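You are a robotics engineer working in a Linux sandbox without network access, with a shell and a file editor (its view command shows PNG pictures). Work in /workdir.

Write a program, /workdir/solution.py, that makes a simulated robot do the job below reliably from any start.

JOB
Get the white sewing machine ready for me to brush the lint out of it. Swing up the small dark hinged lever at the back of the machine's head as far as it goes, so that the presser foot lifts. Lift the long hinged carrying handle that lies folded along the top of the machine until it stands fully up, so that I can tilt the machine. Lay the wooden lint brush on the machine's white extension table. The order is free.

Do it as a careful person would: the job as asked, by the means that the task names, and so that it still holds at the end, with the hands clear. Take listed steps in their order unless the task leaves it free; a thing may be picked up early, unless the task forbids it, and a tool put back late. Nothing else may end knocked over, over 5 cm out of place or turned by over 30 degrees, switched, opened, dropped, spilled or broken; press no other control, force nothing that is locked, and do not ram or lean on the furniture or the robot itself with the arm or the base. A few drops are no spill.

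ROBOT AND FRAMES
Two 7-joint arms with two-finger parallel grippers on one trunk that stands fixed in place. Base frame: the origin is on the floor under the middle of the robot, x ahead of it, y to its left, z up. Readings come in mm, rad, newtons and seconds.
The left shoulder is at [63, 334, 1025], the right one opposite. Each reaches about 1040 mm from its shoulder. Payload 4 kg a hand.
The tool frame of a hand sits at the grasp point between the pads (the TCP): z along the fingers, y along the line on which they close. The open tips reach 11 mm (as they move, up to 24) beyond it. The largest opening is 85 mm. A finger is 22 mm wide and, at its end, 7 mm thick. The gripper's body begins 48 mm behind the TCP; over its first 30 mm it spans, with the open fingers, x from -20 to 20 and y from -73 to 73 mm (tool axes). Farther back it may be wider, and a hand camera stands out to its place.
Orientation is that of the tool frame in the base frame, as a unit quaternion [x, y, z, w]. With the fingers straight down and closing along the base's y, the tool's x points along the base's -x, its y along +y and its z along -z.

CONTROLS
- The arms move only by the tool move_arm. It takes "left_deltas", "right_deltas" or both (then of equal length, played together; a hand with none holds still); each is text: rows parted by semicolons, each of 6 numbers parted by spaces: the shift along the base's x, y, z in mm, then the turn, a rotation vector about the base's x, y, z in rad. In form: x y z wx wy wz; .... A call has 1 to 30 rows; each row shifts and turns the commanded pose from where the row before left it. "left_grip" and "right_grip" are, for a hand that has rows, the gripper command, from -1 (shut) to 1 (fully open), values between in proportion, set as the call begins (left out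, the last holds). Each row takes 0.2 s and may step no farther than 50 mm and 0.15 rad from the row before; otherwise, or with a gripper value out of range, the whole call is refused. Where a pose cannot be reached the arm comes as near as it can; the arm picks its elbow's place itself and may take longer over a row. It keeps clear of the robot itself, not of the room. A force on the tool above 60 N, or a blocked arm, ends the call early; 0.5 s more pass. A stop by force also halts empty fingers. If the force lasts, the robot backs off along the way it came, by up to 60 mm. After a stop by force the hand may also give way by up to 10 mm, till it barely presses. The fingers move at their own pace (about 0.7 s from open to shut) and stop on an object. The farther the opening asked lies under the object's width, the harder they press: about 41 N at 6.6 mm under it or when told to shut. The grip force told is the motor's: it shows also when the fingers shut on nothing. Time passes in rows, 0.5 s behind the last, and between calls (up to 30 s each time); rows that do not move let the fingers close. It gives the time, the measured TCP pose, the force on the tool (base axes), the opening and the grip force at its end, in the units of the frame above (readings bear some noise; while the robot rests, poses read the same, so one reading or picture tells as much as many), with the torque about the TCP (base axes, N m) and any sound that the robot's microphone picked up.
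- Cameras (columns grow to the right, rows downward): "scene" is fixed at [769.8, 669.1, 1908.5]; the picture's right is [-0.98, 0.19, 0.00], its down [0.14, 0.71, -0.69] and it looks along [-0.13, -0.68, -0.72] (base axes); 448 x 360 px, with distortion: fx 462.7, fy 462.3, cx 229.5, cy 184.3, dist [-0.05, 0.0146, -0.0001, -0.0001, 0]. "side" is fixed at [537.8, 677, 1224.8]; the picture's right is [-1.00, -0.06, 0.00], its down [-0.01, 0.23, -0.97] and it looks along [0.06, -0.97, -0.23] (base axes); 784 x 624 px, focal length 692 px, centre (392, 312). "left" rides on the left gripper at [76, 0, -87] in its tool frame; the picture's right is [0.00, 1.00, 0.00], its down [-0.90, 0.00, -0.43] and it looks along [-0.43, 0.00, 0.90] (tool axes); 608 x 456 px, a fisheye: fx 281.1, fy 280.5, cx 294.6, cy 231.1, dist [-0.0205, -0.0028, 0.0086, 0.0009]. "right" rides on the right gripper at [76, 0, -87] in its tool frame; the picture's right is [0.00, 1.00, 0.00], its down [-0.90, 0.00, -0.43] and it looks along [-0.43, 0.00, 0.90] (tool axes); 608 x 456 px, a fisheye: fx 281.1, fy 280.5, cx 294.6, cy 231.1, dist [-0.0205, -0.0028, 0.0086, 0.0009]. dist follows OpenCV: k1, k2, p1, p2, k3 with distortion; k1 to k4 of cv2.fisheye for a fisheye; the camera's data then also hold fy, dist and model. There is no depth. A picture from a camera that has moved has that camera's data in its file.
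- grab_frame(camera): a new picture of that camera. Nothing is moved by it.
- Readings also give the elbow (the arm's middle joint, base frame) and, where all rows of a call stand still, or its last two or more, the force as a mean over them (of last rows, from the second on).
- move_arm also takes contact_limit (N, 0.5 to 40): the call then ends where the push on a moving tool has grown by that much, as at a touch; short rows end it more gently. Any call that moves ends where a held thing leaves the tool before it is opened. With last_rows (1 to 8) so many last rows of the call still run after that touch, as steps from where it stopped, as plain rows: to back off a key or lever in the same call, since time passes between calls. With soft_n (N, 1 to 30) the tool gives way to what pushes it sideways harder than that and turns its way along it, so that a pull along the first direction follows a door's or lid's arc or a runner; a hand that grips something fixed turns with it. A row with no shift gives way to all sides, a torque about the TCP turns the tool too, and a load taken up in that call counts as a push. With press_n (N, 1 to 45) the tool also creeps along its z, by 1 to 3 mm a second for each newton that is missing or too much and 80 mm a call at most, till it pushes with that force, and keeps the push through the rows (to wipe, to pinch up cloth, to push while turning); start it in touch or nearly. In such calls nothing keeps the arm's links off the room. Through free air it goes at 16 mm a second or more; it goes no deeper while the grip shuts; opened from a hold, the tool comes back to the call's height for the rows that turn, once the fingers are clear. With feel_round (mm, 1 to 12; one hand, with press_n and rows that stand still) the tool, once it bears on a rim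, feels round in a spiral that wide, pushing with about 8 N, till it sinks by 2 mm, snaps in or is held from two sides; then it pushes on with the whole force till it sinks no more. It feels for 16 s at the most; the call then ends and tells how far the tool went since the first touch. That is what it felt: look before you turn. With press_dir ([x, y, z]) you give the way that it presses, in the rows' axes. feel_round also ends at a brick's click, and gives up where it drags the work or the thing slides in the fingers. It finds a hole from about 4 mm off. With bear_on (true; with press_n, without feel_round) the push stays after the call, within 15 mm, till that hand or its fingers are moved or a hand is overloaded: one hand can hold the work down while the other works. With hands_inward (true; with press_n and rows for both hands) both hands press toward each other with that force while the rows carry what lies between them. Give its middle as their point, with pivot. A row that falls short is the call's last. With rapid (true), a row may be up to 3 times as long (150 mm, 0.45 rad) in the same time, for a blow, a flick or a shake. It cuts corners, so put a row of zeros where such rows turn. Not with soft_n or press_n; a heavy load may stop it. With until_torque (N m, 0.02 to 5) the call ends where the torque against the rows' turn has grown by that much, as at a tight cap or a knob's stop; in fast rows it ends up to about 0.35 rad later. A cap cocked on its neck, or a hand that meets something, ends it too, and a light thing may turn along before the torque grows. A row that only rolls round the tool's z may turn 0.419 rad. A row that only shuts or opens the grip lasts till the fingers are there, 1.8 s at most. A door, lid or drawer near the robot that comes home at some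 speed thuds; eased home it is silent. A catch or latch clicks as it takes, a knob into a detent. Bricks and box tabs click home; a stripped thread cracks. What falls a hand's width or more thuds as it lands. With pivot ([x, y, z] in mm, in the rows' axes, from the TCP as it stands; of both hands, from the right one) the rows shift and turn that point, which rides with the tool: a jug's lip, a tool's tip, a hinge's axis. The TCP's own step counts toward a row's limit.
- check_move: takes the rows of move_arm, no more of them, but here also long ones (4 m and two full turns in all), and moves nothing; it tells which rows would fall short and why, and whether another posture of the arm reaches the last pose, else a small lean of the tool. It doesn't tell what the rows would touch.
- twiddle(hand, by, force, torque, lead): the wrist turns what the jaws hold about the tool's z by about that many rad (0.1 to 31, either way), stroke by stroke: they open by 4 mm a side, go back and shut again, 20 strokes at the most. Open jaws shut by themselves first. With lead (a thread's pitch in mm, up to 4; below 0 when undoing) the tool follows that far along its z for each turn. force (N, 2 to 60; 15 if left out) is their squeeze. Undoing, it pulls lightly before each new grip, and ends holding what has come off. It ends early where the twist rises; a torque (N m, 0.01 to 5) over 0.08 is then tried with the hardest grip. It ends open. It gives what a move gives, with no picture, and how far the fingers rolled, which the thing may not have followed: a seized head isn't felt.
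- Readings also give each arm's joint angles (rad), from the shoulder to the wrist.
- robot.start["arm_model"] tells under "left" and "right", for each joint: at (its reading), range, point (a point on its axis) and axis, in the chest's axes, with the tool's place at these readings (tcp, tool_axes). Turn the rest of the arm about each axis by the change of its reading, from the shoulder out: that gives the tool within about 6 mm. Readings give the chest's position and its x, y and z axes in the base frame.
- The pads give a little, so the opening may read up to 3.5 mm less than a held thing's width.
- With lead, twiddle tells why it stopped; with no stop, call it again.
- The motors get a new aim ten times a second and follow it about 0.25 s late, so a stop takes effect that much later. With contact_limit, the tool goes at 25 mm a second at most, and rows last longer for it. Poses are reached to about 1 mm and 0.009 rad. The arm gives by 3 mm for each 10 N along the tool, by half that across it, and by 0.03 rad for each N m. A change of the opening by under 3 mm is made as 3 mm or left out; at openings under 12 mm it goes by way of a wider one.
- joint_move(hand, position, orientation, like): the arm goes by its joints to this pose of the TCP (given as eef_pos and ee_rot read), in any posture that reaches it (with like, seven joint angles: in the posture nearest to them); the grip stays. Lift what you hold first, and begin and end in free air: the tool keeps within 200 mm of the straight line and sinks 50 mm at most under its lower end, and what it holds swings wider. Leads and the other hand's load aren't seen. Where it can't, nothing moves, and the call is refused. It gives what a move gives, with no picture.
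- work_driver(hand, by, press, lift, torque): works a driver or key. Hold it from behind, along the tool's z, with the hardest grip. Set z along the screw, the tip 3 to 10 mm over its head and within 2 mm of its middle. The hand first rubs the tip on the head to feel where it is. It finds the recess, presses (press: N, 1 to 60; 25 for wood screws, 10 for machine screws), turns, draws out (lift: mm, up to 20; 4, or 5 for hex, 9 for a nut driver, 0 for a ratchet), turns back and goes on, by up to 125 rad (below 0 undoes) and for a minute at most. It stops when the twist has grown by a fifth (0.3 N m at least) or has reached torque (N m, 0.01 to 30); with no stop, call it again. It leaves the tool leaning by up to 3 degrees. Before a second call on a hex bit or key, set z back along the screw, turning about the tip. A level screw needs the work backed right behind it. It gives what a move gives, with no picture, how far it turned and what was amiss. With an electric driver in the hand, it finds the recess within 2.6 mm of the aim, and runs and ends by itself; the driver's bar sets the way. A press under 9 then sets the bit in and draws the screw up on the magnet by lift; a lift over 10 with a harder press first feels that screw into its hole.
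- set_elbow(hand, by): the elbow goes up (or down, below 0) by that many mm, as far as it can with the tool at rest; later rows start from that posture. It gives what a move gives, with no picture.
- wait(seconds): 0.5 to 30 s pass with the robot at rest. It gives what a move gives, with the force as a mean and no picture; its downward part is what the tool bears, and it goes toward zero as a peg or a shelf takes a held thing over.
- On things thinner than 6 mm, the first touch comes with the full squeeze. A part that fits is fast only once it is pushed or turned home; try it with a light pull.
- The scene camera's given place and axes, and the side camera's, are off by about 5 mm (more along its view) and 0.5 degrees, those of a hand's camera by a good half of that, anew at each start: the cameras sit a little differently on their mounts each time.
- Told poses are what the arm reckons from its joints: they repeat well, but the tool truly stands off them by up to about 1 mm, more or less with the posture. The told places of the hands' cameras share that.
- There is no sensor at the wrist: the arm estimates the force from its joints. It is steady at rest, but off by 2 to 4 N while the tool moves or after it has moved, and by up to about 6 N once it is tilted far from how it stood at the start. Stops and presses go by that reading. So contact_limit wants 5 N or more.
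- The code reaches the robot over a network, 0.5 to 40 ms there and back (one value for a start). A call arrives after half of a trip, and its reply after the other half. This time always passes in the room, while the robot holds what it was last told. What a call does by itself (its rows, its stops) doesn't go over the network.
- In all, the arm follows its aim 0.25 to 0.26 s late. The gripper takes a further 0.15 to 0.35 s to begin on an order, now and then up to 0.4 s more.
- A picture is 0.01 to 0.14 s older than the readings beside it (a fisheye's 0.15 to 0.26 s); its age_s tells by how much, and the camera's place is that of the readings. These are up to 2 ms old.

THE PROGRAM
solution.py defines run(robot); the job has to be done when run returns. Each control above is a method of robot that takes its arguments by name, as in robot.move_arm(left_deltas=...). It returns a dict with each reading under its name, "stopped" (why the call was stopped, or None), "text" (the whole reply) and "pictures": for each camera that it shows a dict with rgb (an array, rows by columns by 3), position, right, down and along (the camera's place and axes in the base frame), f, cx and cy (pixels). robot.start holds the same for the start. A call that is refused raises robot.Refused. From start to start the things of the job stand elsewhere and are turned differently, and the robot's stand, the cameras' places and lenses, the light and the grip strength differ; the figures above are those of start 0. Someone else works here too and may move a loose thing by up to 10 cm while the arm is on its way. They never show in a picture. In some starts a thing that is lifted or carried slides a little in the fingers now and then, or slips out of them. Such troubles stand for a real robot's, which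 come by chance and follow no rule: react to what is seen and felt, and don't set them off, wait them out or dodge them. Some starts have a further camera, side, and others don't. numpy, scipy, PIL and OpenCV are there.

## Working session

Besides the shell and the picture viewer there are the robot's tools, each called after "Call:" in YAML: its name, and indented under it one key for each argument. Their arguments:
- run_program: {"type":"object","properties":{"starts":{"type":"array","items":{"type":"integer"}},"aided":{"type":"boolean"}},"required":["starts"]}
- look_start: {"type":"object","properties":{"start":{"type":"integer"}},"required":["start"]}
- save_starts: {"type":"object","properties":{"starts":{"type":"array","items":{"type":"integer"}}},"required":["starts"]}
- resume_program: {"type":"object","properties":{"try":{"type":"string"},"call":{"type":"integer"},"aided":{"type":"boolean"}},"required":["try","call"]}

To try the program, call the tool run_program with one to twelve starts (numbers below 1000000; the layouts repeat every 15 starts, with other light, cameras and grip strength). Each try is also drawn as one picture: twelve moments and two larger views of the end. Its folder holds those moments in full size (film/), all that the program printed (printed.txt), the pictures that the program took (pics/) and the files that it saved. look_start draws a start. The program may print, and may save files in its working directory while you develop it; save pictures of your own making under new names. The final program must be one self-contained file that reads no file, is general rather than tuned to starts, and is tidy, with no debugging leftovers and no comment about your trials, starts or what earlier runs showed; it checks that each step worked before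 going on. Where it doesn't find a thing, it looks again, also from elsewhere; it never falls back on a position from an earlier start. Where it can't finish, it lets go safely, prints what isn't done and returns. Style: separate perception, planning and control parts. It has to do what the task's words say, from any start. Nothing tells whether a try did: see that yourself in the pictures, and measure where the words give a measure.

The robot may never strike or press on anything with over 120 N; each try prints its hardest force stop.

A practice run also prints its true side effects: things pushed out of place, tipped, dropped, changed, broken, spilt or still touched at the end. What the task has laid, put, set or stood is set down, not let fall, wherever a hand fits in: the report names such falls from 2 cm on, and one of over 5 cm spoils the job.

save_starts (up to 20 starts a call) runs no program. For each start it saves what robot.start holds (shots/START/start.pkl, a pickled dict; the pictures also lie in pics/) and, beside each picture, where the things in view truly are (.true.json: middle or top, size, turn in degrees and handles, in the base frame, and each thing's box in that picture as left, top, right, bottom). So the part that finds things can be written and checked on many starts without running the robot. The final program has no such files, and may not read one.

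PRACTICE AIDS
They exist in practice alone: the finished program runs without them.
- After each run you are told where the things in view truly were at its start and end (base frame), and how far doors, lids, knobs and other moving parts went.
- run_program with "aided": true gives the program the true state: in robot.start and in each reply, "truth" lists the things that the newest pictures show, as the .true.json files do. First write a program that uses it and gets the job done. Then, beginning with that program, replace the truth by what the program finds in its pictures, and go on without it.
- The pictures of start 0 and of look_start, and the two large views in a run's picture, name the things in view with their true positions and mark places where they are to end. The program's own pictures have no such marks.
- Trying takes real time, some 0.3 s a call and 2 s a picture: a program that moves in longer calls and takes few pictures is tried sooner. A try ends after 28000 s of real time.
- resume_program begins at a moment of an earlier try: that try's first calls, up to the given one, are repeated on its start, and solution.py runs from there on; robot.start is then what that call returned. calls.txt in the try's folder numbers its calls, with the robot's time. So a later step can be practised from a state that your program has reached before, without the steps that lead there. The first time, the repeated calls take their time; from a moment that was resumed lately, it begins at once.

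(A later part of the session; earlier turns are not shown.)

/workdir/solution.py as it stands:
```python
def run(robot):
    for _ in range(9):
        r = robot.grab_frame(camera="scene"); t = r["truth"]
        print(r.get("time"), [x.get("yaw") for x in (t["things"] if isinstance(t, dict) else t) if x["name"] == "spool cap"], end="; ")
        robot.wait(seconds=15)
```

Call:
resume_program:
  try: "029_start419"
  call: 38
  aided: true

```text
start 419: the program ran to its end; ended at 248 s after 18 calls; force stops 0; side effects: none; picture: runs/032_start419/film.png
truly, at the start (base frame, mm): presser foot lever middle [544.0, -276.0, 904.0], turned to 0.5 degrees (shut 0.0, open 60.0); carrying handle middle [742.0, -253.0, 1022.0], turned to -0.0 degrees (shut 0.0, open 88.0); lint brush middle [768.0, -111.0, 763.0], turned 93.0 degrees; extension table top top [400.0, -340.0, 830.0], turned 180.0 degrees; start-stop key middle [505.0, -365.0, 1041.0], slid to -0.0 (shut 0.0, open 2.0); foot pressure wheel middle [487.0, -302.0, 993.0], turned to 0.0 degrees (shut 0.0, open 90.0); thread tension knob middle [599.0, -350.0, 1044.0], turned to 60.0 degrees (shut 0.0, open 120.0); needle bar middle [531.0, -342.0, 880.0], slid to 0.0 (shut 0.0, open 27.0); presser foot middle [532.0, -327.0, 860.0], slid to 0.1 (shut 0.0, open 9.0); extension table middle [532.0, -341.0, 790.0], turned 180.0 degrees; presser foot sole middle [532.0, -340.0, 832.0], slid to 1.8 (shut 0.0, open 2.0); upper mermaid body piece middle [528.0, -394.0, 831.0], its own corners [[544.0, -332.0, 831.0], [512.0, -332.0, 831.0], [514.0, -451.0, 831.0], [551.0, -438.0, 831.0]], 100% lying open; lower mermaid body piece middle [529.0, -394.0, 830.0], its own corners [[545.0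, -332.0, 830.0], [513.0, -332.0, 830.0], [515.0, -451.0, 830.0], [552.0, -438.0, 830.0]], 100% lying open; spool cap middle [743.0, -282.0, 1039.0], turned 90.0 degrees; teal tail piece middle [544.0, 63.0, 750.0], its own corners [[572.0, 175.0, 750.0], [489.0, 163.0, 750.0], [538.0, -42.0, 750.0], [596.0, -34.0, 750.0]], 100% lying open
truly, at the end (base frame, mm): presser foot lever middle [544.0, -250.0, 940.0], turned to 59.7 degrees (shut 0.0, open 60.0); carrying handle middle [742.0, -298.0, 1069.0], turned to 88.0 degrees (shut 0.0, open 88.0); lint brush middle [768.0, -111.0, 763.0], turned 93.0 degrees; extension table top top [400.0, -340.0, 830.0], turned 180.0 degrees; foot pressure wheel middle [487.0, -302.0, 993.0], turned to 0.0 degrees (shut 0.0, open 90.0); start-stop key middle [505.0, -365.0, 1041.0], slid to -0.0 (shut 0.0, open 2.0); thread tension knob middle [599.0, -350.0, 1044.0], turned to 60.0 degrees (shut 0.0, open 120.0); spool cap middle [743.0, -282.0, 1039.0], turned 90.0 degrees; presser foot middle [532.0, -327.0, 868.0], slid to 8.9 (shut 0.0, open 9.0); needle bar middle [531.0, -342.0, 880.0], slid to 0.6 (shut 0.0, open 27.0); peach thread spool middle [778.0, -282.0, 1038.0], turned 91.0 degrees; presser foot sole middle [532.0, -340.0, 841.0], slid to 2.1 (shut 0.0, open 2.0); extension table middle [532.0, -341.0, 790.0], turned 180.0 degrees; sewing machine middle [685.0, -320.0, 906.0], turned 180.0 degrees; upper mermaid body piece middle [528.0, -394.0, 831.0], its own corners [[544.0, -332.0, 831.0], [512.0, -332.0, 831.0], [514.0, -451.0, 831.0], [551.0, -438.0, 831.0]], 100% lying open; lower mermaid body piece middle [529.0, -394.0, 830.0], its own corners [[545.0, -332.0, 830.0], [513.0, -332.0, 830.0], [515.0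, -451.0, 830.0], [552.0, -438.0, 830.0]], 100% lying open
truly, parts that move: presser foot lever turns from 0 (shut) to 60 (open) degrees: 0.5 at the start, 0.5 to 59.7 on the way, 59.7 at the end; carrying handle turns from 0 (shut) to 88 (open) degrees: -0 at the start, -0 to 88 on the way, 88 at the end; start-stop key slides from 0 (shut) to 2 (open) mm: -0 at the start, -0 to -0 on the way, -0 at the end; foot pressure wheel turns from 0 (shut) to 90 (open) degrees: 0 at the start, 0 to 0 on the way, 0 at the end; thread tension knob turns from 0 (shut) to 120 (open) degrees: 60 at the start, 60 to 60 on the way, 60 at the end; needle bar slides from 0 (shut) to 27 (open) mm: 0 at the start, 0 to 0.6 on the way, 0.6 at the end; presser foot slides from 0 (shut) to 9 (open) mm: 0.1 at the start, 0.1 to 8.9 on the way, 8.9 at the end; presser foot sole slides from 0 (shut) to 2 (open) mm: 1.8 at the start, 1.8 to 2.1 on the way, 2.1 at the end
None [90.0]; None [90.0]; None [90.0]; None [90.0]; None [90.0]; None [90.0]; None [90.0]; None [90.0]; None [90.0];
```

```bash
cd /workdir && printf 'def run(robot):\n    pass\n' > solution.py
```

```text
(no output)
```

Call:
resume_program:
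  try: "029_start419"
  call: 60

```text
start 419: the program ran to its end; ended at 158 s after 0 calls; force stops 0; side effects: none; picture: runs/033_start419/film.png
truly, at the start (base frame, mm): presser foot lever middle [544.0, -276.0, 904.0], turned to 0.5 degrees (shut 0.0, open 60.0); carrying handle middle [742.0, -253.0, 1022.0], turned to -0.0 degrees (shut 0.0, open 88.0); lint brush middle [768.0, -111.0, 763.0], turned 93.0 degrees; extension table top top [400.0, -340.0, 830.0], turned 180.0 degrees; start-stop key middle [505.0, -365.0, 1041.0], slid to -0.0 (shut 0.0, open 2.0); foot pressure wheel middle [487.0, -302.0, 993.0], turned to 0.0 degrees (shut 0.0, open 90.0); thread tension knob middle [599.0, -350.0, 1044.0], turned to 60.0 degrees (shut 0.0, open 120.0); needle bar middle [531.0, -342.0, 880.0], slid to 0.0 (shut 0.0, open 27.0); presser foot middle [532.0, -327.0, 860.0], slid to 0.1 (shut 0.0, open 9.0); extension table middle [532.0, -341.0, 790.0], turned 180.0 degrees; presser foot sole middle [532.0, -340.0, 832.0], slid to 1.8 (shut 0.0, open 2.0); upper mermaid body piece middle [528.0, -394.0, 831.0], its own corners [[544.0, -332.0, 831.0], [512.0, -332.0, 831.0], [514.0, -451.0, 831.0], [551.0, -438.0, 831.0]], 100% lying open; lower mermaid body piece middle [529.0, -394.0, 830.0], its own corners [[545.0, -332.0, 830.0], [513.0, -332.0, 830.0], [515.0, -451.0, 830.0], [552.0, -438.0, 830.0]], 100% lying open; spool cap middle [743.0, -282.0, 1039.0], turned 90.0 degrees; teal tail piece middle [544.0, 63.0, 750.0], its own corners [[572.0, 175.0, 750.0], [489.0, 163.0, 750.0], [538.0, -42.0, 750.0], [596.0, -34.0, 750.0]], 100% lying open
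truly, at the end (base frame, mm): presser foot lever middle [544.0, -250.0, 940.0], turned to 59.7 degrees (shut 0.0, open 60.0); carrying handle middle [742.0, -298.0, 1069.0], turned to 88.0 degrees (shut 0.0, open 88.0); lint brush middle [763.0, -119.0, 763.0], turned 93.0 degrees; extension table top top [400.0, -340.0, 830.0], turned 180.0 degrees; extension table middle [532.0, -341.0, 790.0], turned 180.0 degrees; presser foot middle [532.0, -327.0, 868.0], slid to 8.9 (shut 0.0, open 9.0); needle bar middle [531.0, -342.0, 880.0], slid to 0.6 (shut 0.0, open 27.0); presser foot sole middle [532.0, -340.0, 841.0], slid to 2.1 (shut 0.0, open 2.0); upper mermaid body piece middle [528.0, -394.0, 831.0], its own corners [[544.0, -332.0, 831.0], [512.0, -332.0, 831.0], [514.0, -451.0, 831.0], [551.0, -438.0, 831.0]], 100% lying open; lower mermaid body piece middle [529.0, -394.0, 830.0], its own corners [[545.0, -332.0, 830.0], [513.0, -332.0, 830.0], [515.0, -451.0, 830.0], [552.0, -438.0, 830.0]], 100% lying open; start-stop key middle [505.0, -365.0, 1041.0], slid to -0.0 (shut 0.0, open 2.0); thread tension knob middle [599.0, -350.0, 1044.0], turned to 60.0 degrees (shut 0.0, open 120.0); speed slider middle [649.0, -404.0, 968.0], slid to 0.0 (shut 0.0, open 80.0); sewing machine middle [685.0, -320.0, 906.0], turned 180.0 degrees; spool cap middle [743.0, -282.0, 1039.0], turned 90.0 degrees; teal tail piece middle [544.0, 63.0, 750.0], its own corners [[572.0, 175.0, 750.0], [489.0, 163.0, 750.0], [538.0, -42.0, 750.0], [596.0, -34.0, 750.0]], 100% lying open
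truly, parts that move: presser foot lever turns from 0 (shut) to 60 (open) degrees: 0.5 at the start, 0.5 to 59.7 on the way, 59.7 at the end; carrying handle turns from 0 (shut) to 88 (open) degrees: -0 at the start, -0 to 88 on the way, 88 at the end; start-stop key slides from 0 (shut) to 2 (open) mm: -0 at the start, -0 to -0 on the way, -0 at the end; foot pressure wheel turns from 0 (shut) to 90 (open) degrees: 0 at the start, 0 to 0 on the way, 0 at the end; thread tension knob turns from 0 (shut) to 120 (open) degrees: 60 at the start, 60 to 60 on the way, 60 at the end; needle bar slides from 0 (shut) to 27 (open) mm: 0 at the start, 0 to 0.6 on the way, 0.6 at the end; presser foot slides from 0 (shut) to 9 (open) mm: 0.1 at the start, 0.1 to 8.9 on the way, 8.9 at the end; presser foot sole slides from 0 (shut) to 2 (open) mm: 1.8 at the start, 1.8 to 2.1 on the way, 2.1 at the end
```

Call:
resume_program:
  try: "029_start419"
  call: 66

```text
start 419: the program ran to its end; ended at 174 s after 0 calls; force stops 0; side effects: none; picture: runs/034_start419/film.png
truly, at the start (base frame, mm): presser foot lever middle [544.0, -276.0, 904.0], turned to 0.5 degrees (shut 0.0, open 60.0); carrying handle middle [742.0, -253.0, 1022.0], turned to -0.0 degrees (shut 0.0, open 88.0); lint brush middle [768.0, -111.0, 763.0], turned 93.0 degrees; extension table top top [400.0, -340.0, 830.0], turned 180.0 degrees; start-stop key middle [505.0, -365.0, 1041.0], slid to -0.0 (shut 0.0, open 2.0); foot pressure wheel middle [487.0, -302.0, 993.0], turned to 0.0 degrees (shut 0.0, open 90.0); thread tension knob middle [599.0, -350.0, 1044.0], turned to 60.0 degrees (shut 0.0, open 120.0); needle bar middle [531.0, -342.0, 880.0], slid to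 0.0 (shut 0.0, open 27.0); presser foot middle [532.0, -327.0, 860.0], slid to 0.1 (shut 0.0, open 9.0); extension table middle [532.0, -341.0, 790.0], turned 180.0 degrees; presser foot sole middle [532.0, -340.0, 832.0], slid to 1.8 (shut 0.0, open 2.0); upper mermaid body piece middle [528.0, -394.0, 831.0], its own corners [[544.0, -332.0, 831.0], [512.0, -332.0, 831.0], [514.0, -451.0, 831.0], [551.0, -438.0, 831.0]], 100% lying open; lower mermaid body piece middle [529.0, -394.0, 830.0], its own corners [[545.0, -332.0, 830.0], [513.0, -332.0, 830.0], [515.0, -451.0, 830.0], [552.0, -438.0, 830.0]], 100% lying open; spool cap middle [743.0, -282.0, 1039.0], turned 90.0 degrees; teal tail piece middle [544.0, 63.0, 750.0], its own corners [[572.0, 175.0, 750.0], [489.0, 163.0, 750.0], [538.0, -42.0, 750.0], [596.0, -34.0, 750.0]], 100% lying open
truly, at the end (base frame, mm): presser foot lever middle [544.0, -250.0, 940.0], turned to 59.6 degrees (shut 0.0, open 60.0); carrying handle middle [742.0, -298.0, 1069.0], turned to 88.0 degrees (shut 0.0, open 88.0); lint brush middle [763.0, -119.0, 763.0], turned 93.0 degrees; extension table top top [400.0, -341.0, 830.0], turned -180.0 degrees; foot pressure wheel middle [487.0, -302.0, 993.0], turned to 0.0 degrees (shut 0.0, open 90.0); start-stop key middle [505.0, -365.0, 1041.0], slid to -0.0 (shut 0.0, open 2.0); presser foot middle [532.0, -327.0, 868.0], slid to 8.9 (shut 0.0, open 9.0); needle bar middle [531.0, -342.0, 879.0], slid to 0.7 (shut 0.0, open 27.0); extension table middle [532.0, -341.0, 790.0], turned -180.0 degrees; presser foot sole middle [532.0, -340.0, 841.0], slid to 2.1 (shut 0.0, open 2.0); feed dogs middle [532.0, -339.0, 828.0], slid to 0.0 (shut -3.0, open 3.0); thread tension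 knob middle [599.0, -350.0, 1044.0], turned to 60.0 degrees (shut 0.0, open 120.0); upper mermaid body piece middle [528.0, -394.0, 831.0], its own corners [[544.0, -332.0, 831.0], [512.0, -332.0, 831.0], [514.0, -451.0, 831.0], [551.0, -438.0, 831.0]], 100% lying open; lower mermaid body piece middle [529.0, -394.0, 830.0], its own corners [[545.0, -332.0, 830.0], [513.0, -332.0, 830.0], [515.0, -451.0, 830.0], [552.0, -438.0, 830.0]], 100% lying open; speed slider middle [649.0, -404.0, 968.0], slid to 0.0 (shut 0.0, open 80.0); spool cap middle [743.0, -282.0, 1039.0], turned 95.0 degrees
truly, parts that move: presser foot lever turns from 0 (shut) to 60 (open) degrees: 0.5 at the start, 0.5 to 59.7 on the way, 59.6 at the end; carrying handle turns from 0 (shut) to 88 (open) degrees: -0 at the start, -0 to 88 on the way, 88 at the end; start-stop key slides from 0 (shut) to 2 (open) mm: -0 at the start, -0 to -0 on the way, -0 at the end; foot pressure wheel turns from 0 (shut) to 90 (open) degrees: 0 at the start, 0 to 0 on the way, 0 at the end; thread tension knob turns from 0 (shut) to 120 (open) degrees: 60 at the start, 60 to 60 on the way, 60 at the end; needle bar slides from 0 (shut) to 27 (open) mm: 0 at the start, 0 to 0.7 on the way, 0.7 at the end; presser foot slides from 0 (shut) to 9 (open) mm: 0.1 at the start, 0.1 to 8.9 on the way, 8.9 at the end; presser foot sole slides from 0 (shut) to 2 (open) mm: 1.8 at the start, 1.8 to 2.1 on the way, 2.1 at the end
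```

```bash
cd /workdir && cp dev/final_candidate3.py solution.py && md5sum solution.py runs/029_start840008/solution.py runs/028_start406/solution.py && python -B -c "import solution" && grep -c "" solution.py && cat runs/02[89]_start*/printed.txt | sort | uniq -c
```

```text
8ccdb0670f71a3a86dd4fb5be846008a  solution.py
8ccdb0670f71a3a86dd4fb5be846008a  runs/029_start840008/solution.py
8ccdb0670f71a3a86dd4fb5be846008a  runs/028_start406/solution.py
1308
      2 Setback: the brush is no longer where it was seen.
      3 Setback: the brush slipped out of the fingers.
```

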